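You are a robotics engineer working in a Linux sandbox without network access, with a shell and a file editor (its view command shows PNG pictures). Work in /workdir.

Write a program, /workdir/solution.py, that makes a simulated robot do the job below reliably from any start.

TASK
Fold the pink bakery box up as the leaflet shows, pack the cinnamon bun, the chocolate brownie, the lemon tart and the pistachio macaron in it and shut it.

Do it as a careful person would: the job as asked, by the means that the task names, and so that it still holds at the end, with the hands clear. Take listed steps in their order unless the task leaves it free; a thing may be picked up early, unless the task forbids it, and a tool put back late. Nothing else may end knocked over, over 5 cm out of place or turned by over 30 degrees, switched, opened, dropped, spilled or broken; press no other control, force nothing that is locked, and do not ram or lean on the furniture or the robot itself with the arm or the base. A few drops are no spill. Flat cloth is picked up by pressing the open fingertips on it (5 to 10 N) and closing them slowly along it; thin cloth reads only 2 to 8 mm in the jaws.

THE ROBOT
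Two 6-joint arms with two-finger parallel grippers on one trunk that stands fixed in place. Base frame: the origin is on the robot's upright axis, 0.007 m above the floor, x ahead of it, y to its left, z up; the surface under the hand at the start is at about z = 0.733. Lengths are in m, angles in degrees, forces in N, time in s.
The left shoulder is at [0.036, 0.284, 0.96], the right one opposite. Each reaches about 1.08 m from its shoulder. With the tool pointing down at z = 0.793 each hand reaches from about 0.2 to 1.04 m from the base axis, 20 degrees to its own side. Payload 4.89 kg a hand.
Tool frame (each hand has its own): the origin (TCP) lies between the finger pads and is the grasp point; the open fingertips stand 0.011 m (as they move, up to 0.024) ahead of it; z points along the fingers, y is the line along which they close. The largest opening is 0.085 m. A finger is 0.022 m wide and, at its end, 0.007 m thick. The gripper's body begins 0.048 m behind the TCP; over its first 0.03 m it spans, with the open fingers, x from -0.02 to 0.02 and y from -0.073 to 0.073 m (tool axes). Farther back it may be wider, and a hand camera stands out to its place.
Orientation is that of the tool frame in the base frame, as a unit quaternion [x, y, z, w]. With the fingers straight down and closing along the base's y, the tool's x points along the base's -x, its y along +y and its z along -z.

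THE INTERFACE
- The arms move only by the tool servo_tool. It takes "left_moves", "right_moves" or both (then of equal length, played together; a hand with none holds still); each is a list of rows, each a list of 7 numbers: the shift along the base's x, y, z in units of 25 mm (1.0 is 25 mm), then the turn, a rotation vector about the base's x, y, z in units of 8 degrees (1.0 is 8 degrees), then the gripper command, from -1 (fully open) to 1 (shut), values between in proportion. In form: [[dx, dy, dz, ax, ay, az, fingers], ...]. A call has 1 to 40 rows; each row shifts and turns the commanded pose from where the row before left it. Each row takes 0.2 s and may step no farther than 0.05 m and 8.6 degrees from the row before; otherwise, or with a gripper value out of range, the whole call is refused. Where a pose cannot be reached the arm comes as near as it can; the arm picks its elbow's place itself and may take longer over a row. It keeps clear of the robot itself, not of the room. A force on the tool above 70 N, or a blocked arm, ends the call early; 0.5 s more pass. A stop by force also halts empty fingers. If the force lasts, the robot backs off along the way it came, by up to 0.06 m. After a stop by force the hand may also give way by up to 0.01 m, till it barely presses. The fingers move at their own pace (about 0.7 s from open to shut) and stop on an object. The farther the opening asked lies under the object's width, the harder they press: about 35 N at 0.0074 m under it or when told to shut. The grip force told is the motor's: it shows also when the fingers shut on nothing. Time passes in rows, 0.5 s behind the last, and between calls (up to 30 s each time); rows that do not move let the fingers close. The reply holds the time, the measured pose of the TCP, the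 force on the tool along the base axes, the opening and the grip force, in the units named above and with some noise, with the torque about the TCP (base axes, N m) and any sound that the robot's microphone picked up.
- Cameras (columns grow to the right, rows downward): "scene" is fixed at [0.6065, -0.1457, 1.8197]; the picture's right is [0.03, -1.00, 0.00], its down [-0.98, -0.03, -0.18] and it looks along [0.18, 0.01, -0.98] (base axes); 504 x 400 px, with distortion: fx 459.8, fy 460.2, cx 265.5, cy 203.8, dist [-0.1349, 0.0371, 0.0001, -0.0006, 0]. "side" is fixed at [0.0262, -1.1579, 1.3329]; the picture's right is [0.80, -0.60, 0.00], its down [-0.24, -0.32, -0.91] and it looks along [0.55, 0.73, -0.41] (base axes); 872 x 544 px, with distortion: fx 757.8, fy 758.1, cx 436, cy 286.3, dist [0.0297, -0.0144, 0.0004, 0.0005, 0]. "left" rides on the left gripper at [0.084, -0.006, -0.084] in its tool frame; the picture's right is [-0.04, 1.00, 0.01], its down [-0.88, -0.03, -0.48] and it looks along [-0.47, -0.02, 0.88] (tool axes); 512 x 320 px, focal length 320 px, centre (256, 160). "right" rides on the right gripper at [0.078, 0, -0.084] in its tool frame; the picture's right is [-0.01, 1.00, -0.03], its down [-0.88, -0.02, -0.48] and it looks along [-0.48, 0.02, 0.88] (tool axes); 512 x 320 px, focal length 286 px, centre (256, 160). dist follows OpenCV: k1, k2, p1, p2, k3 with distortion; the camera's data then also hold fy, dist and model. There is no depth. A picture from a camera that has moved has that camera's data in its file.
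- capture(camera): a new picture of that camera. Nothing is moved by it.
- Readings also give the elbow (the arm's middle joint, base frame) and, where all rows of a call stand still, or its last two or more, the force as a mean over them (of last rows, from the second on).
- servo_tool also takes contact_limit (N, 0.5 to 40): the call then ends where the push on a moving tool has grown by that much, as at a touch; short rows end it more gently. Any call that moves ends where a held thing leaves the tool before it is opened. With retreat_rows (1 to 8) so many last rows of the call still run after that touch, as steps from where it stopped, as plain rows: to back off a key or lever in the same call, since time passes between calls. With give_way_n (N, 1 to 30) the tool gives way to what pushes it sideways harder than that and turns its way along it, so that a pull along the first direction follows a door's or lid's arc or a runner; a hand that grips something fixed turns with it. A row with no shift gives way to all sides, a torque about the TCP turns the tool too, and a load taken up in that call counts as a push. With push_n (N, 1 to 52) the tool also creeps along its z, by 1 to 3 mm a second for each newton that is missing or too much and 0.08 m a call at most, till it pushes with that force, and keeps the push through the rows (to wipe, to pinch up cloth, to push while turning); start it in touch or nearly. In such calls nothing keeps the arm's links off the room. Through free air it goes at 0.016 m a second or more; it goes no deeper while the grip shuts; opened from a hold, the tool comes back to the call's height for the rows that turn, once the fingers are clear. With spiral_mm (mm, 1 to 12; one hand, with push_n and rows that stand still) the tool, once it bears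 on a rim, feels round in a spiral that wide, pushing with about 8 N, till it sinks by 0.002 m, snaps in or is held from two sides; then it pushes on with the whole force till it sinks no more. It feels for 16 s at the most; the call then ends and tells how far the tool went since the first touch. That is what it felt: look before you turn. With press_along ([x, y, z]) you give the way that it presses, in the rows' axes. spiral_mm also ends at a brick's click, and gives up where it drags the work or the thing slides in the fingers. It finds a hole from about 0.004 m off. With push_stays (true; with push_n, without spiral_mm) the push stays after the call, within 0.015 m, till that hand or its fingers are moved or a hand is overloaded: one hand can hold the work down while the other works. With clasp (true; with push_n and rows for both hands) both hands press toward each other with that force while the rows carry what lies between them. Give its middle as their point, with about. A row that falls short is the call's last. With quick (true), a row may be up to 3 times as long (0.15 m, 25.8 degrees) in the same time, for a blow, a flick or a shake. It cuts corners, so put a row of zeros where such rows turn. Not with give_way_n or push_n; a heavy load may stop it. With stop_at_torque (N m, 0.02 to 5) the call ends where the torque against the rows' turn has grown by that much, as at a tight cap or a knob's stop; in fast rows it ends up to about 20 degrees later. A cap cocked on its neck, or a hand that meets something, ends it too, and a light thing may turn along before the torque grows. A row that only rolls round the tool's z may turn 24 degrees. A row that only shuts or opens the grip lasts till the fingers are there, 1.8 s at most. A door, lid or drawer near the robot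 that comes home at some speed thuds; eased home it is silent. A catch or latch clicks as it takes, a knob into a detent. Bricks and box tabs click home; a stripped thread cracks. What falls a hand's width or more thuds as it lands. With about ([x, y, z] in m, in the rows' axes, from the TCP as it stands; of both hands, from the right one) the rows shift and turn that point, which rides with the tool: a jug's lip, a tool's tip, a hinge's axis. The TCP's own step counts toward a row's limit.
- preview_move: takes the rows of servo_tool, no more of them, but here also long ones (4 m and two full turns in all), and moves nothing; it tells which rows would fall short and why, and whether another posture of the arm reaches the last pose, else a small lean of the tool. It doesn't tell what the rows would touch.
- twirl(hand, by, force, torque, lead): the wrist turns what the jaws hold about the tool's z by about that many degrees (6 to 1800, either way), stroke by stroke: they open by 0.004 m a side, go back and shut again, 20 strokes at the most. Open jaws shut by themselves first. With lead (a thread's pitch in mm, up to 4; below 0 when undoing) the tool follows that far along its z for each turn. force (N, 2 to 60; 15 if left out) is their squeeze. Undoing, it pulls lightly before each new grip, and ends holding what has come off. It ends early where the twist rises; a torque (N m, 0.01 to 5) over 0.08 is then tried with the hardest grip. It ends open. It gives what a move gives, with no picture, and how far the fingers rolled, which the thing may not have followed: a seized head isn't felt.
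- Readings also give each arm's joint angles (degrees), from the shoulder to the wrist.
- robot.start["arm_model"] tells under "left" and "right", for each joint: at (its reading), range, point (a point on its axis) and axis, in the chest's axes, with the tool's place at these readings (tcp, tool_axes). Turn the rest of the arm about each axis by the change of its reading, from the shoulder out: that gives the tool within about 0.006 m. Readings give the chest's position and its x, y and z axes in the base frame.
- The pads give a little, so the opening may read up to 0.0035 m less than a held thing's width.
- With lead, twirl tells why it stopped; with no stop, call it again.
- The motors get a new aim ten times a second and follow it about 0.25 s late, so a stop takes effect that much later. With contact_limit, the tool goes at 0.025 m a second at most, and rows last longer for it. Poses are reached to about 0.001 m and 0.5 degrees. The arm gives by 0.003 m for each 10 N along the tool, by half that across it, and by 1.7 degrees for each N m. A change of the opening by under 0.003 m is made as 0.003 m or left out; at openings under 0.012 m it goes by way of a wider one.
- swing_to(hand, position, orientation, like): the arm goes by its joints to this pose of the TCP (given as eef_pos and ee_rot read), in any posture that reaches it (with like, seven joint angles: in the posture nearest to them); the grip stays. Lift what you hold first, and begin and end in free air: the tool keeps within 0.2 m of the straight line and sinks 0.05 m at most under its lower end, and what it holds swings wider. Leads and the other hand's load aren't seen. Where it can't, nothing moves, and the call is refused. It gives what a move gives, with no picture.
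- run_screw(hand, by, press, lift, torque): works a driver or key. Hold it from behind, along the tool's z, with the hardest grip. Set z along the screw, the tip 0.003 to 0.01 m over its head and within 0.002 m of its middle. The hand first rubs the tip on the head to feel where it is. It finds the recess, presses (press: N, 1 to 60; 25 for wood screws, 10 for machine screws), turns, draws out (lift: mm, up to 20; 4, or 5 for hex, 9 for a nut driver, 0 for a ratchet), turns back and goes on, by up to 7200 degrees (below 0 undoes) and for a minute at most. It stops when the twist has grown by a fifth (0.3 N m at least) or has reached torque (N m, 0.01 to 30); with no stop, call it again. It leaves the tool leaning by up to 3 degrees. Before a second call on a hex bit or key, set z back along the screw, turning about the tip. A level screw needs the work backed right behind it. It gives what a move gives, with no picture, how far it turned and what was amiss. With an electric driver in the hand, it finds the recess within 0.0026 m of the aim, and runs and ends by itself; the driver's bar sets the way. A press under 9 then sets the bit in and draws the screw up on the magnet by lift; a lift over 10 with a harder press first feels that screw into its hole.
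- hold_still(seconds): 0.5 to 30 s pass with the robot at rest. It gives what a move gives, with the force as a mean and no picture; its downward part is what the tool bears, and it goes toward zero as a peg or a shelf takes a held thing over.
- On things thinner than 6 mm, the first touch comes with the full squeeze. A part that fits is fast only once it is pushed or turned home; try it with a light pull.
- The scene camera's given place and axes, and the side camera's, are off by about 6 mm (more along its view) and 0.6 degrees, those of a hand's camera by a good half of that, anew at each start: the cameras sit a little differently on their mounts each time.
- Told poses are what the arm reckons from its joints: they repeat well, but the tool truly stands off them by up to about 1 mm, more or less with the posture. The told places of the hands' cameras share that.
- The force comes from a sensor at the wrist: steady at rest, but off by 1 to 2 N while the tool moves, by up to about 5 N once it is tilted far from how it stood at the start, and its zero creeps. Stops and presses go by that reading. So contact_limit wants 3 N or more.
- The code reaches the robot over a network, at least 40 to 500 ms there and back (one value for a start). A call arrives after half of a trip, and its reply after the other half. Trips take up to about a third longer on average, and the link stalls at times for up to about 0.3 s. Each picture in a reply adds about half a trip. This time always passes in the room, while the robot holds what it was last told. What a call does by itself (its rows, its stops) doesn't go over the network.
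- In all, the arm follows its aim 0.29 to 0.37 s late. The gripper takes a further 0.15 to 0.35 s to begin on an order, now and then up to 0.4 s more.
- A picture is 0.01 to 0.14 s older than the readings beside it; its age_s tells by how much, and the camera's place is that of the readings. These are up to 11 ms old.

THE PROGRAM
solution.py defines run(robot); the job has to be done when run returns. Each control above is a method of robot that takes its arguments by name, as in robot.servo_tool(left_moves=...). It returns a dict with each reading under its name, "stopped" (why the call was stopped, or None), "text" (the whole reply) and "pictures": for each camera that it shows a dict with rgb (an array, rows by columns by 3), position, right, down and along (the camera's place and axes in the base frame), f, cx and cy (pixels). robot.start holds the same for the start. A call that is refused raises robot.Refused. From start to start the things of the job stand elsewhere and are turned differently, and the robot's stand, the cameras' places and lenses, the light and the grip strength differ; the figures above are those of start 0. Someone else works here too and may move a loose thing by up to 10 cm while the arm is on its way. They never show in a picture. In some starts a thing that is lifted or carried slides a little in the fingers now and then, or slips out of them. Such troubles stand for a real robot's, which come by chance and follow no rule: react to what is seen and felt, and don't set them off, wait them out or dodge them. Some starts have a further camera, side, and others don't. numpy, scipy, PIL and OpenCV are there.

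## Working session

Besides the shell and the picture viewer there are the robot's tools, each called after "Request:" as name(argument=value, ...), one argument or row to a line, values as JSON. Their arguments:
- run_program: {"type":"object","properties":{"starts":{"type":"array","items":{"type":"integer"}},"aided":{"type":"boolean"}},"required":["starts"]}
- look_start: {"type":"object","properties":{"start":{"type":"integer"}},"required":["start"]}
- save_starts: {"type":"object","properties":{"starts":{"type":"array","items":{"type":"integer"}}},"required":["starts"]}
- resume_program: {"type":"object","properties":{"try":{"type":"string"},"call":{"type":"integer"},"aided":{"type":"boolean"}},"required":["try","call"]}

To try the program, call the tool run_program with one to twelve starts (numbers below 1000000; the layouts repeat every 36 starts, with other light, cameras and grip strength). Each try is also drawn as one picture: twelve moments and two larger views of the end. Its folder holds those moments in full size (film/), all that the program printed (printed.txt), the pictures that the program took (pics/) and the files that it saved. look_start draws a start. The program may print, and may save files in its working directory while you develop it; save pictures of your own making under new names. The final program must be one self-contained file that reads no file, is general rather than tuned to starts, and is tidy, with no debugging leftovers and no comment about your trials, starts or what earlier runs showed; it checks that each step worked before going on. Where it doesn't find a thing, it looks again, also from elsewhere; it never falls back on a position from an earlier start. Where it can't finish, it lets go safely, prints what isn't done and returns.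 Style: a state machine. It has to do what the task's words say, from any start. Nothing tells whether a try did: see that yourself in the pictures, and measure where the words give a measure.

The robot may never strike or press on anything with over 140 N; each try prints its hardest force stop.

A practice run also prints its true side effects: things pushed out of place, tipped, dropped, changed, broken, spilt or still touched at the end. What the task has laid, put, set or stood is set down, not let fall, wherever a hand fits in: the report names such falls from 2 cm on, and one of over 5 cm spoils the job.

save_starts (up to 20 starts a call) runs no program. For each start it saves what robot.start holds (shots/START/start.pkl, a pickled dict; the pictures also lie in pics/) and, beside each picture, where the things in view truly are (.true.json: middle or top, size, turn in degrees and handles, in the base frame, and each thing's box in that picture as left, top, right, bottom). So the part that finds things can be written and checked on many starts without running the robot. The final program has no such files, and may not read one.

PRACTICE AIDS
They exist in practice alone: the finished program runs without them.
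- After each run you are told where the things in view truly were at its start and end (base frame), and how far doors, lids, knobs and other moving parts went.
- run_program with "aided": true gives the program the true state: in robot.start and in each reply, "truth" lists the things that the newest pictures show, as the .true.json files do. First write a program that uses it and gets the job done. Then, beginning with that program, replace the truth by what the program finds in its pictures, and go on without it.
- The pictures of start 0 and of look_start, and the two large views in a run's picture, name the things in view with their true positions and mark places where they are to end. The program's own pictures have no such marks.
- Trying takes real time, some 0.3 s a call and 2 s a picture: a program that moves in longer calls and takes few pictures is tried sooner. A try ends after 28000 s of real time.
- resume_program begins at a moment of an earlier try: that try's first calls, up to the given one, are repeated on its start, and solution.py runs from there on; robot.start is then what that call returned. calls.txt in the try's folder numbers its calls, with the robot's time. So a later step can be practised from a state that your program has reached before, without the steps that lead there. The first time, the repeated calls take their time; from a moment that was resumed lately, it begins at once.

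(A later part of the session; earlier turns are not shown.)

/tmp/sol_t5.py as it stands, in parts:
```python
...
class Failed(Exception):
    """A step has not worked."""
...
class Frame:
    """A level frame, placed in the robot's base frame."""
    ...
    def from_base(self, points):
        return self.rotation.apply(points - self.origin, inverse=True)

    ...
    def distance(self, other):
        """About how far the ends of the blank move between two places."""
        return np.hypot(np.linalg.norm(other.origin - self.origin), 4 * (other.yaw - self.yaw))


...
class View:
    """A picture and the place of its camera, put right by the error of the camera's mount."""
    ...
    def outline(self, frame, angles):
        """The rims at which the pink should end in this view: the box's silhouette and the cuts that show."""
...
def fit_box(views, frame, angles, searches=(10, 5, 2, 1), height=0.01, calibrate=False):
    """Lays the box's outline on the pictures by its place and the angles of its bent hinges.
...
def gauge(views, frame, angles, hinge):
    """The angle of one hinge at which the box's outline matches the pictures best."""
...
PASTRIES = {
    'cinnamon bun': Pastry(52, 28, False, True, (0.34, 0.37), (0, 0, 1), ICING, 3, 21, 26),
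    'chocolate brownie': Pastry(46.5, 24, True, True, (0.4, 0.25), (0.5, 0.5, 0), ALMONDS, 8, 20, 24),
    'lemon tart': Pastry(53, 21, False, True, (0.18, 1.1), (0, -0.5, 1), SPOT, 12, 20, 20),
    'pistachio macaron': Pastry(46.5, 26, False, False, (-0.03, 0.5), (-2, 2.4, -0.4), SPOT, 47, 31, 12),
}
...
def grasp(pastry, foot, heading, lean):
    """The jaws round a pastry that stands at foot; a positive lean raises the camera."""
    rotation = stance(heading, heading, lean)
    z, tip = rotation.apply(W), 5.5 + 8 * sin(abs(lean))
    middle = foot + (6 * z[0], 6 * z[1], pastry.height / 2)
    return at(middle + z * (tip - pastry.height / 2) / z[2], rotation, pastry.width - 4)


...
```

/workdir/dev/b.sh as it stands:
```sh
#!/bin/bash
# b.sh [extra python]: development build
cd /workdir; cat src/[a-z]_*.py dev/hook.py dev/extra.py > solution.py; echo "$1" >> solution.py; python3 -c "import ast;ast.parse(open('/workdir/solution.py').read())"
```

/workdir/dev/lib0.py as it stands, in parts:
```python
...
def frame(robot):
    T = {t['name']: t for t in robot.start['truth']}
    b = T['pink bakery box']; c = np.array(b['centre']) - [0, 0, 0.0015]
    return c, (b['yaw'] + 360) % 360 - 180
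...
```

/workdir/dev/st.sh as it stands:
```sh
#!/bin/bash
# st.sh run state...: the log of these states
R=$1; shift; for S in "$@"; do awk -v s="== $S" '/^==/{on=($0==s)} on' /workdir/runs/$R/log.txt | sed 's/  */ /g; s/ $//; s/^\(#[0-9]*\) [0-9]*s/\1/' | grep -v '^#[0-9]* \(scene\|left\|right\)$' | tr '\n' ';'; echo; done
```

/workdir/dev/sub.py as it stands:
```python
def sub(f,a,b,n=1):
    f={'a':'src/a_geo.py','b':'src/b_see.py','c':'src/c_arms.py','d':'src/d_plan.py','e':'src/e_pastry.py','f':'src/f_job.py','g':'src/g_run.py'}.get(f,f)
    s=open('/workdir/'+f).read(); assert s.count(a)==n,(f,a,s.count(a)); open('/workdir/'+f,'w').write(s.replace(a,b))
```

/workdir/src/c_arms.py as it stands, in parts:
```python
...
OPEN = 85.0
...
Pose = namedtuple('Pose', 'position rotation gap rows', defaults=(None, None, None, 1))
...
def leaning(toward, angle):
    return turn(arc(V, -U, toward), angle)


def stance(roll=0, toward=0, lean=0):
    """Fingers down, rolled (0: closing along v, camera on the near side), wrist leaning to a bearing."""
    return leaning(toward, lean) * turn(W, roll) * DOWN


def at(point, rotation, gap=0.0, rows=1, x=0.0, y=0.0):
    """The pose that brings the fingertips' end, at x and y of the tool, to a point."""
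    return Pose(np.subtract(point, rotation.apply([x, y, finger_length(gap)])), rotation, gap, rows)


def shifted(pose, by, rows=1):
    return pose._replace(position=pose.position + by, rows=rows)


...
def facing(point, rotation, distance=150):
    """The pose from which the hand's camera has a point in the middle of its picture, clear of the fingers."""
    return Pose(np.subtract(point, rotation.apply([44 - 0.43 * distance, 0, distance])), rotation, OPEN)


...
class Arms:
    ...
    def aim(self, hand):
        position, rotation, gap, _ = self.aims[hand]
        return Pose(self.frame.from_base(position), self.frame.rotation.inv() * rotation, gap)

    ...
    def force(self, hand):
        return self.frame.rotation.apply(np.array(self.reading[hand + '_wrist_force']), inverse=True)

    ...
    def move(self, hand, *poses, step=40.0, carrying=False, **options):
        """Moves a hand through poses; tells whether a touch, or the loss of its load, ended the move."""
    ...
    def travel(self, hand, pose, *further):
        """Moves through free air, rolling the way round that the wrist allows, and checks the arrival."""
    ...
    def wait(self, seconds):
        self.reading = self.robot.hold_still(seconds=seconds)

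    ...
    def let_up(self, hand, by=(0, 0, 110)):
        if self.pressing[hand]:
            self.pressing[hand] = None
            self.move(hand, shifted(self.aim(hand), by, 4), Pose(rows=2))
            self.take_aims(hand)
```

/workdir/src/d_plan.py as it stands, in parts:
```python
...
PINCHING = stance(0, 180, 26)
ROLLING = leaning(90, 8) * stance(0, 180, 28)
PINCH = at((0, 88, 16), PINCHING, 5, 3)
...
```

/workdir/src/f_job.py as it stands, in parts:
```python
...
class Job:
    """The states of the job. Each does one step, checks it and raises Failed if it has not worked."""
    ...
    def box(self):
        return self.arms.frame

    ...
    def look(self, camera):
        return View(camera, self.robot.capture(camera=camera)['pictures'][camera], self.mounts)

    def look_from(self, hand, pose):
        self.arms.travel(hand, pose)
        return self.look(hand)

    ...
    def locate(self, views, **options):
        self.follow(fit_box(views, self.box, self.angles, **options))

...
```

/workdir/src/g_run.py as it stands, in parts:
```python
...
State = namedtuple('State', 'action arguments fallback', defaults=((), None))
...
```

```bash
cd /workdir; tail -n 12 runs/055_start31/sum.txt; dev/st.sh 055_start31 crease_near_wing | cut -c1-1200; dev/st.sh 055_start32 crease_near_wing | cut -c1-1200; echo;  tail -n 9 runs/055_start41/sum.txt; dev/st.sh 055_start41 bend_near_wing | cut -c1-900; dev/st.sh 055_start41 lay_lid_flat | cut -c1-900
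```

```text
raise_front#127 ~30 [0,1,1 0 0] FW30 WT8 IW14
roll_front#152 [-4,2,1 -2 0] RBE83 RS90 RFE90 FW89 WT83 LS91 IW84 LFE90
lock_front#173 [3,0,4 0 2] LS89 IW100
place_tray#194 [0,-1,1 0 0] 
square_far_back_ear#200 ~94 [0,-2,1 0 0] LBE96
square_near_back_ear#208 ~91 [-1,-2,1 0 0] RBE96
raise_back#216 ~40 [-1,-1,1 0 0] LID5
bend_near_wing#227 ~52 [-1,-2,1 1 0] RW53
bend_far_wing#238 ~48 [-1,-2,1 0 0] LW48
bend_flap#249 ~46 [0,-1,1 0 0] FLAP49
lay_lid_flat#261 ~0 [-1,-2,1 0 0] LID2
crease_near_wing#268 ~76 FAILED the fold stands at 76 degrees instead of 100 [-2,-1,1 1 0] RW101
== crease_near_wing;#269 L(-2,86,17) F(-3,-1,15) g10/18 [-1,-2,1 0 0];#270 R(-146,-224,99) F(0,1,0) g0/20;#271 R(-147,-224,8) F(0,0,0) g0/20;#272 R(-41,-224,18) F(-2,1,5) g0/20 [6,0,1 4 0] RW150;#273 R(-38,-224,11) F(1,1,6) g0/21 [6,-1,1 4 0] RW167;#274 RW168;#275 R(-110,-225,104) F(0,0,0) g0/21 [5,-1,1 3 0] RW101;#276 R(-20,-267,156) F(0,0,0) g85/0 [4,-2,1 2 0]; locate 6,0,0 1.5 share 0.74 [-2,-1,1 1 0]; FAILED the fold stands at 76 degrees instead of 100;crease_near_wing#268 ~76 FAILED the fold stands at 76 degrees instead of 100 [-2,-1,1 1 0] RW101;
== crease_near_wing;#249 L(-3,87,14) F(-1,1,9) g9/28 [1,-2,1 0 0];#250 R(-147,-224,99) F(1,0,0) g0/32 [1,-2,0 0 0];#251 R(-147,-224,9) F(0,0,0) g0/32;#252 R(-41,-224,18) F(1,2,6) g0/32 [7,0,1 3 0] BW-2 RW151;#253 R(-40,-224,11) F(0,1,3) g0/32 [6,-1,1 2 1] RW171;#254 RW172;#255 R(-111,-224,104) F(1,1,-1) g0/32 [4,-1,1 1 0] RW103;#256 R(-20,-267,156) F(0,1,-1) g85/0; locate 2,-1,0 1.3 share 0.76 [2,-1,1 0 0];crease_near_wing#248 ~99 [2,-1,1 0 0] RW103;

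place_tray#177 [-1,-2,0 1 0] 
square_far_back_ear#183 ~92 [1,-1,1 0 0] LBE95
square_near_back_ear#191 ~92 [0,-2,1 1 0] RBE98
raise_back#199 ~40 [0,0,0 0 0] LID6
bend_near_wing#210 ~35 FAILED the fold stands at 35 degrees instead of 55 [0,-3,0 1 0] RW39
bend_near_wing#232 ~50 [0,-2,0 0 0] RW51 BW30
bend_far_wing#245 ~51 [-1,-3,0 0 0] LW50
bend_flap#256 ~47 [0,-1,0 0 0] FLAP50
lay_lid_flat#268 ~1 [-1,-3,6 0 0] 
== bend_near_wing;#211 L(-3,88,15) F(-4,2,14) g10/27 [0,0,0 0 0];#212 R(-133,-170,165) F(1,0,0) g60/0;#213 R(-133,-251,88) F(1,1,-1) g60/0 LID4;#214 R(-119,-243,100) F(0,0,-1) g20/0;#215 R(-98,-224,131) F(-3,-2,0) g9/5 [5,0,0 2 0] RW45;#216 R(-68,-225,131) F(-2,-2,2) g9/8 [5,1,0 3 0] RW80 LID8;#217 R(-94,-228,124) F(1,0,-1) g44/0 [4,-1,1 1 0] RW39 LID5;#218 R(-94,-130,181) F(1,0,-1) g44/0 [2,0,1 1 0];#219 R(-1,-260,245) F(0,1,-1) g85/0 [2,0,0 1 0]; locate 2,3,0 0.6 share 0.86 [0,-3,0 1 0]; FAILED the fold stands at 35 degrees instead of 55;bend_near_wing#210 ~35 FAILED the fold stands at 35 degrees instead of 55 [0,-3,0 1 0] RW39;#222 R(-6,-263,245) F(0,1,-1) g85/0 [-1,-3,0 0 0];#223 R(-317,-360,262) F(0,1,-1) g85/0;#224 L(-4,85,14) F(0,0,1) g34/0 [-2,-3,0 0 0] WT81;#225 L(-5,86,109) F(0,0,1) g34/0 BW30;#226 L(-5,86,148) F(1,0,2) g34/0;#227 L(-373,487,261) F(0,0,1) g85/0;#229 L(-34,25,18
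== lay_lid_flat;#269 L(1,87,15) F(0,0,1) g9/27 [0,-1,5 0 0];#270 R(11,-178,247) F(0,0,0) g0/22;#271 R(11,-249,5) F(0,0,1) g0/17 LID4;#272 R(11,-250,94) F(0,0,-1) g0/22 [0,-1,6 0 0];#273 R(0,-288,195) F(0,1,-1) g85/0; locate 1,2,0 0.0 share 0.82 [-1,-3,6 0 0];lay_lid_flat#268 ~1 [-1,-3,6 0 0];
```

```bash
cd /workdir; ls dev; cat dev/pk.py; ls runs/055_start31/*.pkl | tail -5
```

```text
S.py
b.sh
cs.py
dry.py
dry2.py
dryhook.py
e10.py
e11.py
e12.py
e13.py
e14.py
e15.py
e16.py
e17.py
e18.py
e19.py
e2.py
e20.py
e21.py
e3.py
e4.py
e5.py
e6.py
e7.py
e8.py
e9.py
edges.pkl
er.py
extra.py
gr.py
hook.py
kin.py
lay.py
lg.sh
lib0.py
lib1.py
mont.py
pk.py
rect.py
sm.sh
st.sh
sub.py
t1.py
t10.py
t11.py
t12.py
t13.py
t2.py
t3.py
t4.py
t5.py
t6.py
t7.py
t9.py
vis.py
x1.py
x2.py
x_grip.py
"""pk.py out cols scale run:state,state ... : montage of saved pickles (state or call number; state@cam)"""
import sys,pickle,glob,cv2,os,numpy as np
out,cols,scale=sys.argv[1],int(sys.argv[2]),float(sys.argv[3]); ims=[]
if os.path.exists(f'/workdir/v/{out}.png'): os.remove(f'/workdir/v/{out}.png')
for a in sys.argv[4:]:
    r,ns=a.split(':'); D=[(int(os.path.basename(f)[1:4]),pickle.load(open(f,'rb'))) for f in sorted(glob.glob(f'/workdir/runs/{r}/v*.pkl'))]
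    for key in ns.split(','):
      for n,d in D:
        if key not in (str(n),d['state'],d['state']+'@'+d['camera']): continue
        im=np.array(d['picture']['rgb'])[...,::-1]
        if d['camera']=='scene':
            p=d['picture']; q=(d['box'][0]/1000+[0,-.06,0]-p['position'])@np.array([p['right'],p['down'],p['along']]).T; x,y=q[:2]/q[2]*p['f']+(p['cx'],p['cy'])
            im=cv2.getRectSubPix(np.ascontiguousarray(im),(320,200),(x,y))
        im=cv2.resize(im,(int(512*scale),int(320*scale)),interpolation=cv2.INTER_AREA); cv2.putText(im,f"{r[9:]}#{n} {d['state']}",(3,12),0,.4,(0,255,255),1); ims.append(im)
while len(ims)%cols: ims.append(ims[0]*0)
cv2.imwrite(f'/workdir/v/{out}.png',np.vstack([np.hstack(ims[i:i+cols]) for i in range(0,len(ims),cols)]))
runs/055_start31/v261_scene.pkl
runs/055_start31/v267_right.pkl
runs/055_start31/v268_scene.pkl
runs/055_start31/v277_right.pkl
runs/055_start31/v278_scene.pkl
```

```bash
cd /workdir/dev; export OMP_NUM_THREADS=1; cat S.py; cat > t14.py <<'E'
from S import *
import pickle,sys
def load(r,n):
    import glob
    d=pickle.load(open(glob.glob(f'/workdir/runs/{r}/v{n:03d}_*.pkl')[0],'rb')); return d
r,n=sys.argv[1],int(sys.argv[2])
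a,b=load(r,n),load(r,n+1); m=a['mounts']
views=[View(d['camera'],d['picture'],m) for d in (a,b)]; fr=Frame(*a['box']); ang=a['angles']; print(ang, a['ang'])
hinge=('wing',-1); ims=[]
for g in (52,65,76,85,92,100,110):
    gs={**ang,hinge:g}; gs['back']=gauge(views,fr,gs,'back'); f=fit_box(views,fr,gs)
    print(g,gs['back'],round(f.angles[hinge]),round(f.share,2),round(f.support,1),fr.from_base(f.frame.origin).round(1),round(f.frame.yaw-fr.yaw,1))
    if g in (76,100):
        im=np.array(a['picture']['rgb'])[...,::-1].copy(); im=cv2.resize(im,None,fx=1.5,fy=1.5)
        for p in views[0].outline(f.frame,f.angles)[2]: cv2.circle(im,tuple(np.int32(p*1.5)),1,(0,255,0),-1)
        ims.append(im)
cv2.imwrite('/workdir/v/o.png',np.hstack(ims))
E
python3 t14.py 055_start31 277
```

```text
import sys,glob,pickle,os,numpy as np,cv2
exec(''.join(open(f).read() for f in sorted(glob.glob('/workdir/src/[a-z]_*.py'))))
np.set_printoptions(precision=1,suppress=True,linewidth=200)
def pk(run,n): return pickle.load(open(glob.glob(f'/workdir/runs/{run}/v{n:03d}_*.pkl')[0],'rb'))
def true_box(T,z=None):
    b=T['pink bakery box']; return Frame(np.array(b['centre'])*1000-[0,0,1.5],b['yaw']%360-180)
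{('side', -1): 90, ('side', 1): 90, ('ear', 1, -1): np.float64(93.50757287001869), ('ear', -1, -1): np.float64(91.43266112207203), ('ear', 1, 1): 90, ('ear', -1, 1): 90, 'top': 85, 'front': 90, 'inner': 95, 'lid': 2, 'back': np.float64(0.03965056830912927), ('wing', -1): np.float64(51.89508429565502), ('wing', 1): np.float64(48.44816137105288), 'flap': np.float64(46.08503873912851)} {'RBE': 95.7, 'RS': 88.8, 'BW': -1.8, 'RW': 100.9, 'RFE': 89.6, 'LID': 2.0, 'FW': 89.6, 'LBE': 96.0, 'WT': 80.8, 'LS': 88.8, 'LW': 47.5, 'FLAP': 48.5, 'IW': 99.6, 'LFE': 89.6}
52 6 52 0.72 149.1 [ 5.7 -0.2 -0. ] 1.4
65 6 62 0.73 152.8 [ 5.6 -0.5 -0. ] 1.4
76 6 77 0.74 153.7 [ 5.6 -0.4 -0. ] 1.5
85 6 85 0.74 151.8 [ 5.3 -0.7 -0. ] 1.3
92 50 92 0.41 28.7 [4.  8.8 0. ] -0.6
100 50 100 0.41 27.1 [4.  8.8 0. ] -0.6
110 50 110 0.41 27.7 [5.1 9.  0. ] -0.2
```

View /workdir/v/o.png

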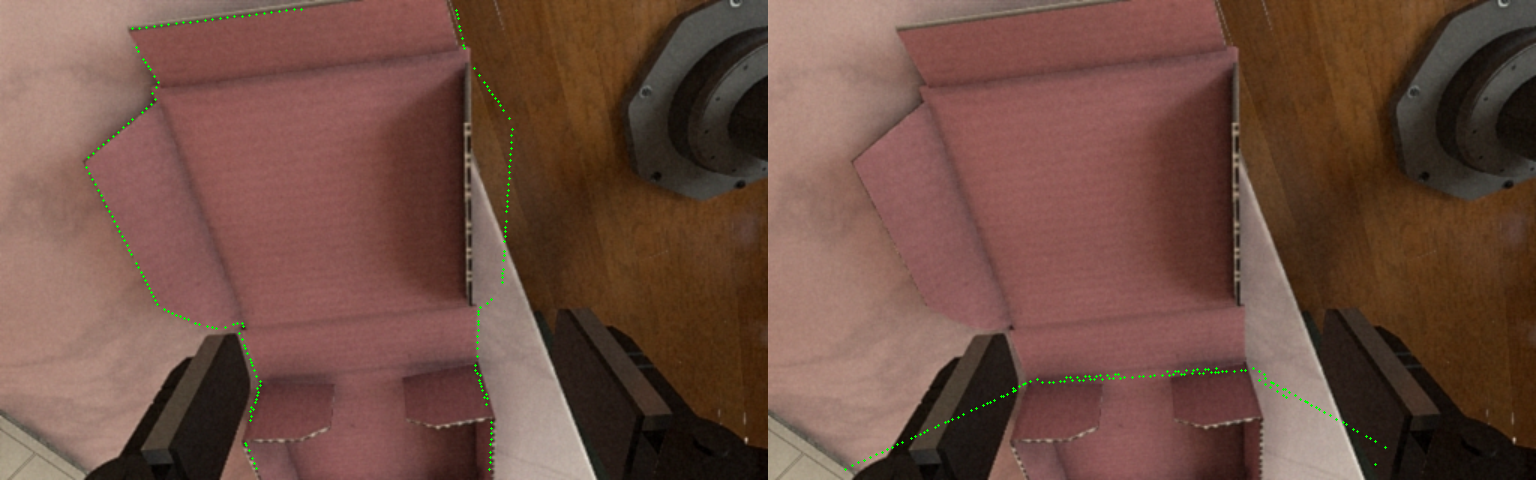

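```bash
cd /workdir/dev; cat > /tmp/p.py <<'E'
from sub import sub
sub('b', '''def gauge(views, frame, angles, hinge):''', '''def gauge(views, frame, angles, hinge, within=120):''')
sub('b', '''    return max(range(0, 121, 2 if hinge in ('back', 'lid') else 5), key=support)
''', '''    options = np.arange(0, 121, 2 if hinge in ('back', 'lid') else 5)
    return max(options[abs(options - angles[hinge]) <= within], key=support)
''')
sub('b', '''        if 'back' in angles and hinge != 'back':
            guesses['back'] = gauge(views, frame, guesses, 'back')''', '''        if angles.get('back', 0) > 15 and hinge != 'back':
            guesses['back'] = gauge(views, frame, guesses, 'back', within=16)''')
sub('f', '''    def roll_front(self):
        """Rolls the front wall over the ears while the right hand keeps the sides upright by the back ears."""
        arms, astride = self.arms, stance(90, -90, 10)

        def finger(*points):
            return [at((0, v, w), ROLLING) for v, w in points]

        def outer(v, w, gap=OPEN, lean=0.0, rows=1):
            return at((0, v, w), leaning(90, lean) * PINCHING, gap, rows, y=gap / 2)

        arms.let_up('right')
        arms.travel('right', at((0, -92, 100), astride, 80))
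        arms.move('right', *[at((0, -92, w), astride, gap, 4) for w, gap in ((60, 80), (54, 72), (49, 62), (38, 62))])
        if 'inner' not in self.angles:
            arms.travel('left', at((0, 222, 130), ROLLING, 0, 4), at((0, 222, 48), ROLLING, 0, 4))
            arms.move('left', *finger((191, 49), (177, 64), (161, 77), (144, 88), (126, 97), (106, 104)))
            arms.move('left', *finger((92, 103), (76, 99), (65, 92), (56, 83), (50, 71), (47, 58), (47, 49),
                                      (50, 41), (54, 35), (59, 30), (62, 28)), step=5)
            arms.wait(8)
            arms.move('left', *finger((50, 41), (48, 58), (60, 85), (90, 125)), step=12)
            self.angles.update(front=48, top=48, inner=48)
        arms.travel(''', '''    def hold_back_ears(self):
        """Bears down on the back ears, which keeps the sides upright and the box in its place."""
        arms, astride = self.arms, stance(90, -90, 10)
        if arms.pressing['right'] == BETWEEN_EARS:
            return
        arms.let_up('right')
        arms.travel('right', at(BETWEEN_EARS + 100 * W, astride, 80))
        unloaded, arms.pressing['right'] = arms.force('right')[2], BETWEEN_EARS
        arms.move('right', *[at(BETWEEN_EARS + w * W, astride, gap, 4) for w, gap in ((60, 80), (54, 72), (49, 62))])
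        for w in (38, 36, 34, 32):
            arms.move('right', at(BETWEEN_EARS + w * W, astride, 62, 4), Pose(rows=2))
            if arms.force('right')[2] > unloaded + 8:
                break

    def curl_front(self):
        """Strokes the front wall over the ears and down inside them, which sets its three creases."""
        arms = self.arms

        def finger(*points):
            return [at((0, v, w), ROLLING) for v, w in points]

        self.hold_back_ears()
        arms.travel('left', at((0, 222, 130), ROLLING, 0, 4), at((0, 222, 48), ROLLING, 0, 4))
        arms.move('left', *finger((191, 49), (177, 64), (161, 77), (144, 88), (126, 97), (106, 104)))
        arms.move('left', *finger((92, 103), (76, 99), (65, 92), (56, 83), (50, 71), (47, 58), (47, 49),
                                  (50, 41), (54, 35), (59, 30), (62, 28)), step=5)
        arms.wait(8)
        arms.move('left', *finger((50, 41), (48, 58), (60, 85), (90, 125)), step=12)
        self.angles.update(front=50, top=42, inner=50)
        held = self.box
        self.locate([self.look_from('left', facing((0, 110, 50), ROLLING)), self.look('scene')],
                    searches=(40, 20, 10, 5, 2, 1))
        if held.distance(self.box) > 15:
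            raise Failed('the box has slid from under the hand')

    def roll_front(self):
        """Rolls the curled front wall over the ears between the jaws, and pinches it."""
        arms = self.arms

        def outer(v, w, gap=OPEN, lean=0.0, rows=1):
            return at((0, v, w), leaning(90, lean) * PINCHING, gap, rows, y=gap / 2)

        self.hold_back_ears()
        arms.travel(''')
sub('f', '''        arms.move('right', shifted(arms.aim('right'), 70 * W, 5))
        arms.move('right', at((40, -20, 110)''', '''        arms.let_up('right', 70 * W)
        arms.move('right', at((40, -20, 110)''')
sub('f', '''PINCH._replace(gap=34, rows=5))
            self.pinching = True''', '''PINCH._replace(gap=34, rows=5))
            self.pinching = True
            arms.move('left', PINCH, Pose(rows=3))''')
sub('d', '''FRONT_FOOT = 93.0 * V
''', '''FRONT_FOOT = 93.0 * V
BETWEEN_EARS = (0, -92, 0)
''')
sub('g', '''    'roll the front wall': State(Job.roll_front),
''', '''    'curl the front wall': State(Job.curl_front, fallback='roll the front wall'),
    'roll the front wall': State(Job.roll_front),
''')
E
PYTHONPATH=. python3 /tmp/p.py; ./b.sh "MAXFAILS=3; UNTIL='square_far_back_ear'; RESUME=('055_start33',145,'curl the front wall')"; sed -n '144,147p' ../runs/055_start33/calls.txt | cut -c1-100
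```

```text
144 366.1 s capture
145 366.5 s capture
146 373.1 s servo_tool
147 374.8 s servo_tool
```

Request:
resume_program(
  try="055_start33",
  call=145,
  aided=true,
)

```text
start 33: the program ran to its end; ended at 471 s after 44 calls; force stops 0; side effects: bakebox front is still touched; bakebox inner is still touched; picture: runs/056_start33/film.png
truly, at the start (base frame, m): pink bakery box middle [0.825, -0.148, 0.741], turned -172.0 degrees; cinnamon bun middle [0.67, 0.186, 0.766], turned 103.0 degrees; pink bakery box inside top [0.825, -0.149, 0.742], turned -172.0 degrees; chocolate brownie middle [0.75, 0.207, 0.763], turned -27.0 degrees; lemon tart middle [0.838, 0.159, 0.763], turned 117.0 degrees; pistachio macaron middle [0.92, 0.216, 0.764], turned 138.0 degrees; dish cloth middle [0.715, 0.623, 0.901], its own corners [[0.626, 0.675, 0.9], [0.627, 0.672, 0.902], [0.775, 0.702, 0.902], [0.774, 0.703, 0.9]], 52% lying open; pink bakery box right back ear middle [0.73, -0.28, 0.741], turned to 0.0 degrees (shut 90.0, open 0.0); pink bakery box right side middle [0.713, -0.164, 0.741], turned to 0.0 degrees (shut 90.0, open 0.0); walnut serving board middle [0.796, 0.194, 0.745], turned -92.0 degrees; pink bakery box right lid wing middle [0.757, -0.395, 0.741], turned to 0.0 degrees (shut 90.0, open 0.0); pink bakery box right front ear middle [0.696, -0.047, 0.741], turned to -0.0 degrees (shut 90.0, open 0.0); pink bakery box back wall middle [0.842, -0.265, 0.741], turned to -0.0 degrees (shut 90.0, open 0.0); pink bakery box lid middle [0.858, -0.376, 0.741], turned to 0.0 degrees (shut 90.0, open 0.0); arepa press middle [0.933, 0.652, 0.918], turned -75.0 degrees; pink bakery box front wall middle [0.808, -0.03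, 0.741], turned to -0.0 degrees (shut 90.0, open 0.0)
truly, at the end (base frame, m): pink bakery box middle [0.807, -0.076, 0.741], turned 166.0 degrees; cinnamon bun middle [0.67, 0.186, 0.766], turned 103.0 degrees; pink bakery box inside top [0.807, -0.078, 0.742], turned 166.0 degrees; chocolate brownie middle [0.75, 0.207, 0.763], turned -27.0 degrees; lemon tart middle [0.838, 0.159, 0.763], turned 117.0 degrees; pistachio macaron middle [0.92, 0.216, 0.764], turned 138.0 degrees; pink bakery box inner wall middle [0.827, 0.007, 0.769], turned to 98.4 degrees (shut 90.0, open 0.0); pink bakery box front wall middle [0.829, 0.013, 0.767], turned to 89.6 degrees (shut 90.0, open 0.0); pink bakery box wall top middle [0.828, 0.01, 0.794], turned to 82.0 degrees (shut 90.0, open 0.0); pink bakery box right front ear middle [0.772, 0.023, 0.768], turned to 89.6 degrees (shut 90.0, open 0.0); pink bakery box left front ear middle [0.884, -0.004, 0.768], turned to 89.6 degrees (shut 90.0, open 0.0); pink bakery box right side middle [0.723, -0.056, 0.768], turned to 88.9 degrees (shut 90.0, open 0.0); pink bakery box left side middle [0.892, -0.096, 0.768], turned to 88.9 degrees (shut 90.0, open 0.0); pink bakery box right back ear middle [0.73, -0.15, 0.768], turned to 86.4 degrees (shut 90.0, open 0.0); walnut serving board middle [0.796, 0.194, 0.745], turned -92.0 degrees; pink bakery box lid middle [0.753, -0.301, 0.741], turned to 0.2 degrees (shut 90.0, open 0.0)
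truly, parts that move: pink bakery box right back ear turns from 90 (shut) to 0 (open) degrees: 0 at the start, 0 to 157.6 on the way, 86.4 at the end; pink bakery box right side turns from 90 (shut) to 0 (open) degrees: 0 at the start, 0 to 132.7 on the way, 88.9 at the end; pink bakery box right lid wing turns from 90 (shut) to 0 (open) degrees: 0 at the start, 0 to 0 on the way, 0 at the end; pink bakery box right front ear turns from 90 (shut) to 0 (open) degrees: -0 at the start, -0 to 156.8 on the way, 89.6 at the end; pink bakery box back wall turns from 90 (shut) to 0 (open) degrees: -0 at the start, -0.7 to 2.8 on the way, -0.4 at the end; pink bakery box lid turns from 90 (shut) to 0 (open) degrees: 0 at the start, 0 to 0.2 on the way, 0.2 at the end; pink bakery box front wall turns from 90 (shut) to 0 (open) degrees: -0 at the start, -0 to 90.3 on the way, 89.6 at the end; pink bakery box left back ear turns from 90 (shut) to 0 (open) degrees: 0 at the start, -0.4 to 155.1 on the way, 84.3 at the end
```

```bash
cd /workdir; cat runs/056_start33/sum.txt; dev/st.sh 056_start33 curl_front roll_front lock_front | cut -c1-1800
```

```text
curl_front#145 [1,-1,1 0 0] RS92 RFE89 FW50 LS92 WT40 IW52 LFE89
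roll_front#161 [2,-1,1 0 0] FW90 WT63 IW116
lock_front#173 [3,-1,1 0 0] RS89 LS89 WT82 IW98
place_tray#183 [2,0,1 0 0] 
== curl_front;#146 R(1,-45,100) F(1,0,0) g0/19;#147 R(0,-92,100) F(0,0,1) g80/0;#148 R(0,-92,51) F(1,-1,5) g62/0 RS84 LS83;#149 R(0,-92,42) F(1,0,5) g68/0 RS90 FW26 LS90;#150 R(0,-92,39) F(0,0,5) g64/0 FW24;#151 R(0,-92,38) F(0,0,8) g64/0;#152 R(0,-92,37) F(-1,1,9) g65/1;#153 L(0,222,128) F(-1,0,1) g0/18;#154 L(-1,222,47) F(-1,1,1) g0/18 RFE87;#155 L(-1,106,102) F(-1,1,0) g0/18 [2,0,5 0 3] RS92 RFE89 BW3 FW73 LS92 WT11 IW18 LFE89;#156 L(-1,60,29) F(-1,-3,5) g0/19 [2,-1,1 0 0] BW0 FW90 WT70 IW88;#157;#158 L(-1,90,123) F(-1,0,1) g0/18 FW50 WT40 IW52;#159 L(-84,125,160) F(-1,0,2) g85/0; locate 1,0,0 -0.0 share 0.79 [1,-1,1 0 0];curl_front#145 [1,-1,1 0 0] RS92 RFE89 FW50 LS92 WT40 IW52 LFE89;
== roll_front;#162 L(-1,103,113) F(-1,1,1) g85/0 [1,-1,1 0 0];#163 L(-1,103,36) F(-1,1,1) g85/0;#164 L(-1,62,70) F(-2,4,3) g85/1 FW90;#165 L(-1,73,52) F(-1,1,2) g45/1 [2,-7,1 0 0] RBE91 FW82 LBE89 WT44 IW56;#166 L(-1,71,46) F(-1,1,3) g45/0 WT50 IW63;#167 L(-1,71,39) F(0,1,3) g45/0 WT54 IW70;#168 L(-1,71,33) F(-1,0,6) g45/1 WT52 IW80;#169 L(-1,73,25) F(0,-2,4) g38/2 FW86 WT45 IW100;#170 L(-1,78,19) F(-1,-2,3) g30/1 [3,-6,1 0 0] FW88 WT53 IW104;#171 L(-1,83,16) F(-1,-2,2) g21/1 FW90 WT59 IW112;#172 L(-1,86,14) F(0,-6,2) g11/2 [2,-3,1 0 0] RBE89 LBE86 WT63 IW117;#173 L(-1,87,14) F(-2,-3,0) g9/14 [2,-1,1 0 0] LBE84;roll_front#161 [2,-1,1 0 0] FW90 WT63 IW116;
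== lock_front;#174 R(-1,-92,102) F(1,0,1) g61/0 [2,0,1 0 0] RBE86;#175 R(64,95,64) F(0,1,3) g0/13;#176 R(64,95,64) F(-1,2,10) g0/13;#177 R(64,95,64) F(-3,2,16) g0/13;#178 L(-1,88,14) F(-1,-1,0) g12/0 RS88 LS88 WT69 IW108;#179 L(-1,88,14) F(-3,2,2) g9/16 IW110;#180 R(65,95,64) F(-5,2,22) g0/13;#181 L(-1,88,14) F(-1,0,1) g12/0 heard: click, click WT81 IW98;#182 L(-1,88,15) F(-2,2,2) g10/16 [3,0,1 0 0];#183 R(20,-40,140) F(1,1,1) g0/17 [3,-1,1 0 0];lock_front#173 [3,-1,1 0 0] RS89 LS89 WT82 IW98;
```

```bash
cd /workdir; cat src/e_pastry.py; awk 'length>120{print FILENAME": "FNR}' src/*.py; python3 -m pyflakes --version 2>&1 | head -1
```

```text
# ---------------------------------------------------------------- pastries

Pastry = namedtuple('Pastry', 'width height square soft hue tint strokes stroke_width radius level')
ICING = [[(-18.5, 12), (-12, -11), (-6, 13), (0, -13), (6, 13), (12.5, -11), (18.5, 12)]]
ALMONDS = [[(-11.5, -10), (-10, -10)], [(-2, 10), (-2, 11.5)], [(9.5, -4), (10.5, -3)]]
SPOT = [[(0, 0), (0, 0)]]
PASTRIES = {
    'cinnamon bun': Pastry(52, 28, False, True, (0.34, 0.37), (0, 0, 1), ICING, 3, 21, 26),
    'chocolate brownie': Pastry(46.5, 24, True, True, (0.4, 0.25), (0.5, 0.5, 0), ALMONDS, 8, 20, 24),
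    'lemon tart': Pastry(53, 21, False, True, (0.18, 1.1), (0, -0.5, 1), SPOT, 12, 20, 20),
    'pistachio macaron': Pastry(46.5, 26, False, False, (-0.03, 0.5), (-2, 2.4, -0.4), SPOT, 47, 31, 12),
}
LIKELY, SURE = 0.4, 0.58


def mark_pattern(pastry, yaw, scale):
    """The pattern, one mm to a pixel, by which a pastry is known from above."""
    size = 2 * pastry.radius + 1
    fine = np.zeros((5 * size, 5 * size), np.float32)
    for stroke in pastry.strokes:
        points = scale * np.array(stroke) @ [[sin(yaw), cos(yaw)], [cos(yaw), -sin(yaw)]] + pastry.radius
        cv2.polylines(fine, [np.int32(np.round(5 * points + 2))], False, 1, 5 * pastry.stroke_width)
    return cv2.GaussianBlur(cv2.resize(fine, (size, size), interpolation=cv2.INTER_AREA), (0, 0), 1.3)


def search_pastry(view, pastry, around, reach):
    """How like the pastry the best match near a place is, and the frame of that match's underside."""
    steps = np.arange(-reach - pastry.radius, reach + pastry.radius + 1.0)
    colour = view.plan(around, steps, steps, pastry.level)
    span = np.arange(-pastry.radius, pastry.radius + 1)
    disc = np.float32(np.hypot(span, span[:, None]) <= pastry.radius)
    disc /= disc.sum()

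    def mean(image, weights=1):
        return cv2.matchTemplate(np.float32(image), np.float32(disc * weights), cv2.TM_CCORR)

    def likeness(yaw, scale=1):
        pattern = mark_pattern(pastry, yaw, scale)
        pattern -= np.sum(disc * pattern)
        _, score, _, (j, i) = cv2.minMaxLoc(gain * mean(tinted, pattern / np.sqrt(np.sum(disc * pattern ** 2))))
        return score, i - reach, j - reach, yaw

    tinted = np.maximum(colour @ pastry.tint, 0)
    red, yellow = (mean(colour[..., i] - colour[..., i + 1]) - hue for i, hue in enumerate(pastry.hue))
    gain = np.exp(-(red / 0.4) ** 2 - (yellow / (0.15 + 1.3 * pastry.hue[1])) ** 2)
    gain /= np.sqrt(mean(tinted ** 2) - mean(tinted) ** 2 + 0.004)
    best = max(map(likeness, range(0, 360, 360 if pastry.strokes is SPOT else 8)))
    score, u, v, yaw = max(likeness(best[3] + more, scale) for more in range(-4, 5, 2) for scale in (0.92, 1, 1.08))
    return score, around.moved(u, v, 0, yaw)


def footing(box, board, place):
    """A place, put at the height of what bears a pastry there: the tray, the board or the table."""
    off_board = np.max((abs(board.from_base(place.origin)) - BOARD / 2)[:2])
    height = CARD if in_tray(box, place) else BOARD[2] * np.interp(off_board, (0, 18, 28), (1, 0.7, 0))
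    return Frame([*place.origin[:2], box.origin[2] + height])


def in_tray(box, place):
    return np.all(abs(box.from_base(place.origin))[:2] < 80)


def pastry_points(pastry, place, box):
    """Points on a pastry's skin, in the box's frame."""
    ring = np.array([arc(U, V, angle) for angle in range(0, 360, 15)])
    if pastry.square:
        ring /= abs(ring).max(axis=1, keepdims=True)
    skin = [ring * pastry.width / 2 * out + pastry.height * up * W for out, up in ((1, 0.4), (1, 1), (0.4, 1))]
    return box.from_base(place.to_base(np.vstack(skin)))


def clearance(points, positions, axes, gap):
    """How far the gripper, in each of several poses, keeps from the nearest of these points."""
    tip, half = finger_length(gap), gap / 2
    parts = [((-11, half, tip - 42), (11, half + 13, tip)), ((-19, 0, -50), (19, half + 28, tip - 42)),
             ((-22, 0, -80), (22, 73, -48)), ((-57, 0, -260), (45, 45, -78)), ((45, 0, -125), (106, 24, -78))]
    local = (points - positions[:, None]) @ axes
    local[..., 1] = abs(local[..., 1])
    return np.min([np.maximum(low - local, local - high).max(axis=2).min(axis=1) for low, high in parts], axis=0)


def grasp(pastry, foot, heading, lean):
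    """The jaws round a pastry that stands at foot; a positive lean raises the camera."""
    rotation = stance(heading, heading, lean)
    z, tip = rotation.apply(W), 5.5 + 8 * sin(abs(lean))
    middle = foot + (6 * z[0], 6 * z[1], pastry.height / 2)
    return at(middle + z * (tip - pastry.height / 2) / z[2], rotation, pastry.width - 4)


SLOTS = [np.array([u, v, CARD]) for u in (33, -33) for v in (-36, 35)]
HEADINGS, LEANS = np.arange(0, 360, 15), (0, 12, -12, 22, 30, 36, 42)
CARRY = 70.0
Transfer = namedtuple('Transfer', 'merit name hand lean take slot put')


def rate_grasps(box, hand, pastry, foot, headings, lean, gap, obstacles):
    """The margin, in reach, in roll or in room, that each heading of a grasp leaves, and the wrist's rolls."""
    poses = [grasp(pastry, foot, heading, lean) for heading in headings]
    positions = np.array([pose.position for pose in poses])
    axes = np.array([pose.rotation.as_matrix() for pose in poses])
    reach, roll, joints = posture(hand, box.to_base(positions + 90 * W), box.rotation.as_matrix() @ axes)
    room = [cdist(box.from_base(joint) - 90 * W, obstacles).min(axis=1) / 3 - 18 for joint in joints]
    return np.min([reach - 3, (170 - abs(roll)) / 2, clearance(obstacles, positions, axes, gap), *room], axis=0), roll


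def plan_transfer(box, angles, board, places, name):
    """The hand, the grasp and the slot with which a pastry gets into the tray most safely."""
    pastry, foot = PASTRIES[name], box.from_base(places[name].origin)
    others = np.vstack([pastry_points(PASTRIES[other], places[other], box) for other in places if other != name])
    walls = transform(folded(angles)[RIMS.panel], RIMS.point)[::2]
    slab = box.from_base(board.to_base(np.mgrid[-0.5:0.5:25j, -0.5:0.5:10j, 0:1].reshape(3, -1).T * BOARD))
    obstacles = np.vstack([others, walls[walls[:, 2] > 15], slab[slab[:, 2] > foot[2] + 4]])
    takes = places[name].yaw - box.yaw + np.arange(0, 360, 90) if pastry.square else HEADINGS
    swing = abs((HEADINGS - takes[:, None] + 180) % 360 - 180)
    options = []
    for hand, lean in product(HANDS, LEANS):
        taking, first_roll = rate_grasps(box, hand, pastry, foot, takes, lean, pastry.width + 20, obstacles)
        for slot in SLOTS:
            putting, last_roll = rate_grasps(box, hand, pastry, slot, HEADINGS, lean, pastry.width + 10, obstacles)
            room = np.linalg.norm((others - slot)[:, :2], axis=1).min() - pastry.width / 2
            merits = (np.minimum(taking[:, None], 8) + np.minimum(putting, 8) + 3 * min(room - 4, 0)
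                      - abs(lean) / 12 - swing / 90 - 99 * (abs(last_roll - first_roll[:, None]) + swing > 240))
            i, j = np.unravel_index(merits.argmax(), merits.shape)
            options.append(Transfer(merits[i, j], name, hand, lean, takes[i], slot, HEADINGS[j]))
    return max(options, key=lambda option: option.merit)


def plan_packing(box, angles, board, places, names):
    """The first transfer of a safe order, far pastries first, with the merit of that order's worst transfer."""
    best = None
    for name in sorted(names, key=lambda name: -places[name].origin[0]):
        plan = plan_transfer(box, angles, board, places, name)
        if len(names) > 1 and (best is None or plan.merit > best.merit):
            after = {**places, name: Frame(box.to_base(plan.slot), places[name].yaw + plan.put - plan.take)}
            plan = plan._replace(merit=min(plan.merit, plan_packing(box, angles, board, after, names - {name}).merit))
        if best is None or plan.merit > best.merit:
            best = plan
        if best.merit > 8:
            break
    return best


src/f_job.py: 444
python3.13: No module named pyflakes
```

```bash
cd /workdir/dev; cat > /tmp/p.py <<'E'
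from sub import sub
sub('f', '''        name = self.transfer.name
        return grasp(PASTRIES[name], self.box.from_base(self.places[name].origin), self.transfer.take, self.transfer.lean)
''', '''        _, name, _, lean, heading, _, _ = self.transfer
        return grasp(PASTRIES[name], self.box.from_base(self.places[name].origin), heading, lean)
''')
E
PYTHONPATH=. python3 /tmp/p.py; ./b.sh "MAXFAILS=5"; cat cs.py
```

```text
#!/usr/bin/env python3
"""compact summary"""
import sys, glob, re, os
runs = sorted(glob.glob('/workdir/runs/*'))
N = sys.argv[1] if len(sys.argv) > 1 else os.path.basename(runs[-1]).split('_')[0]
KEY = {'raise_near_side':'RS','raise_far_side':'LS','turn_far_back_ear':'LBE','turn_near_back_ear':'RBE','turn_far_front_ear':'LFE','turn_near_front_ear':'RFE','raise_front':'FW','square_far_back_ear':'LBE','square_near_back_ear':'RBE','bend_near_wing':'RW','bend_far_wing':'LW','bend_flap':'FLAP','crease_near_wing':'RW','crease_far_wing':'LW','shut_lid':'LID'}
for D in sorted(glob.glob(f'/workdir/runs/{N}_*'), key=lambda d: int(d.split('start')[1])):
    if not os.path.exists(D + '/sum.txt'):
        print('---', os.path.basename(D), open(D + '/printed.txt').read().replace('\n', ' | ')); continue
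    ang = {}; out = []; worst = (0, '')
    for l in open(D + '/sum.txt'):
        l = re.sub(' +', ' ', l.strip()); m = re.match(r'(\w+)#(\d+)', l)
        if not m: out.append(f'<{l[:110]}>'); continue
        st = m[1]; ang.update({k: int(v) for k, v in re.findall(r'\b([A-Z]{2,4})(-?\d+)\b', l)})
        e = re.search(r'\[(-?\d+),(-?\d+),(-?\d+) (-?\d+)', l)
        if e and 'blank' not in st:
            d = max(abs(int(x)) for x in e.groups())
            if d > worst[0]: worst = (d, st)
        if 'FAILED' in l or st == 'shut_lid': out.append(f'<{l}>')
        elif st in KEY:
            t = ang.get(KEY[st], 0); q = re.search(r'~(-?\d+)', l)
            out.append(f'{t}' + (f'~{q[1]}' if q and abs(int(q[1]) - t) > 6 else ''))
        elif st == 'choose_pastry':
            q = re.match(r'\S+ (\w+) (\S+) (m\S+) (\S+)', l)
            if q: out.append(f'|{q[1][:3]} {q[2]} {q[3]} {q[4][1:]}')
        elif st == 'pick_pastry_up': out.append(l.split()[1])
        elif st == 'pack_pastry': out += re.findall(r'[a-z]+\([^)]*\)t\d+', l)
        elif st in ('raise_back', 'raise_lid', 'lay_lid_flat'): out.append('b' + re.search(r'~(-?\d+)', l)[1])
    print('---', os.path.basename(D), ' '.join(out), f'err{worst[0]}@{worst[1]}')
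```

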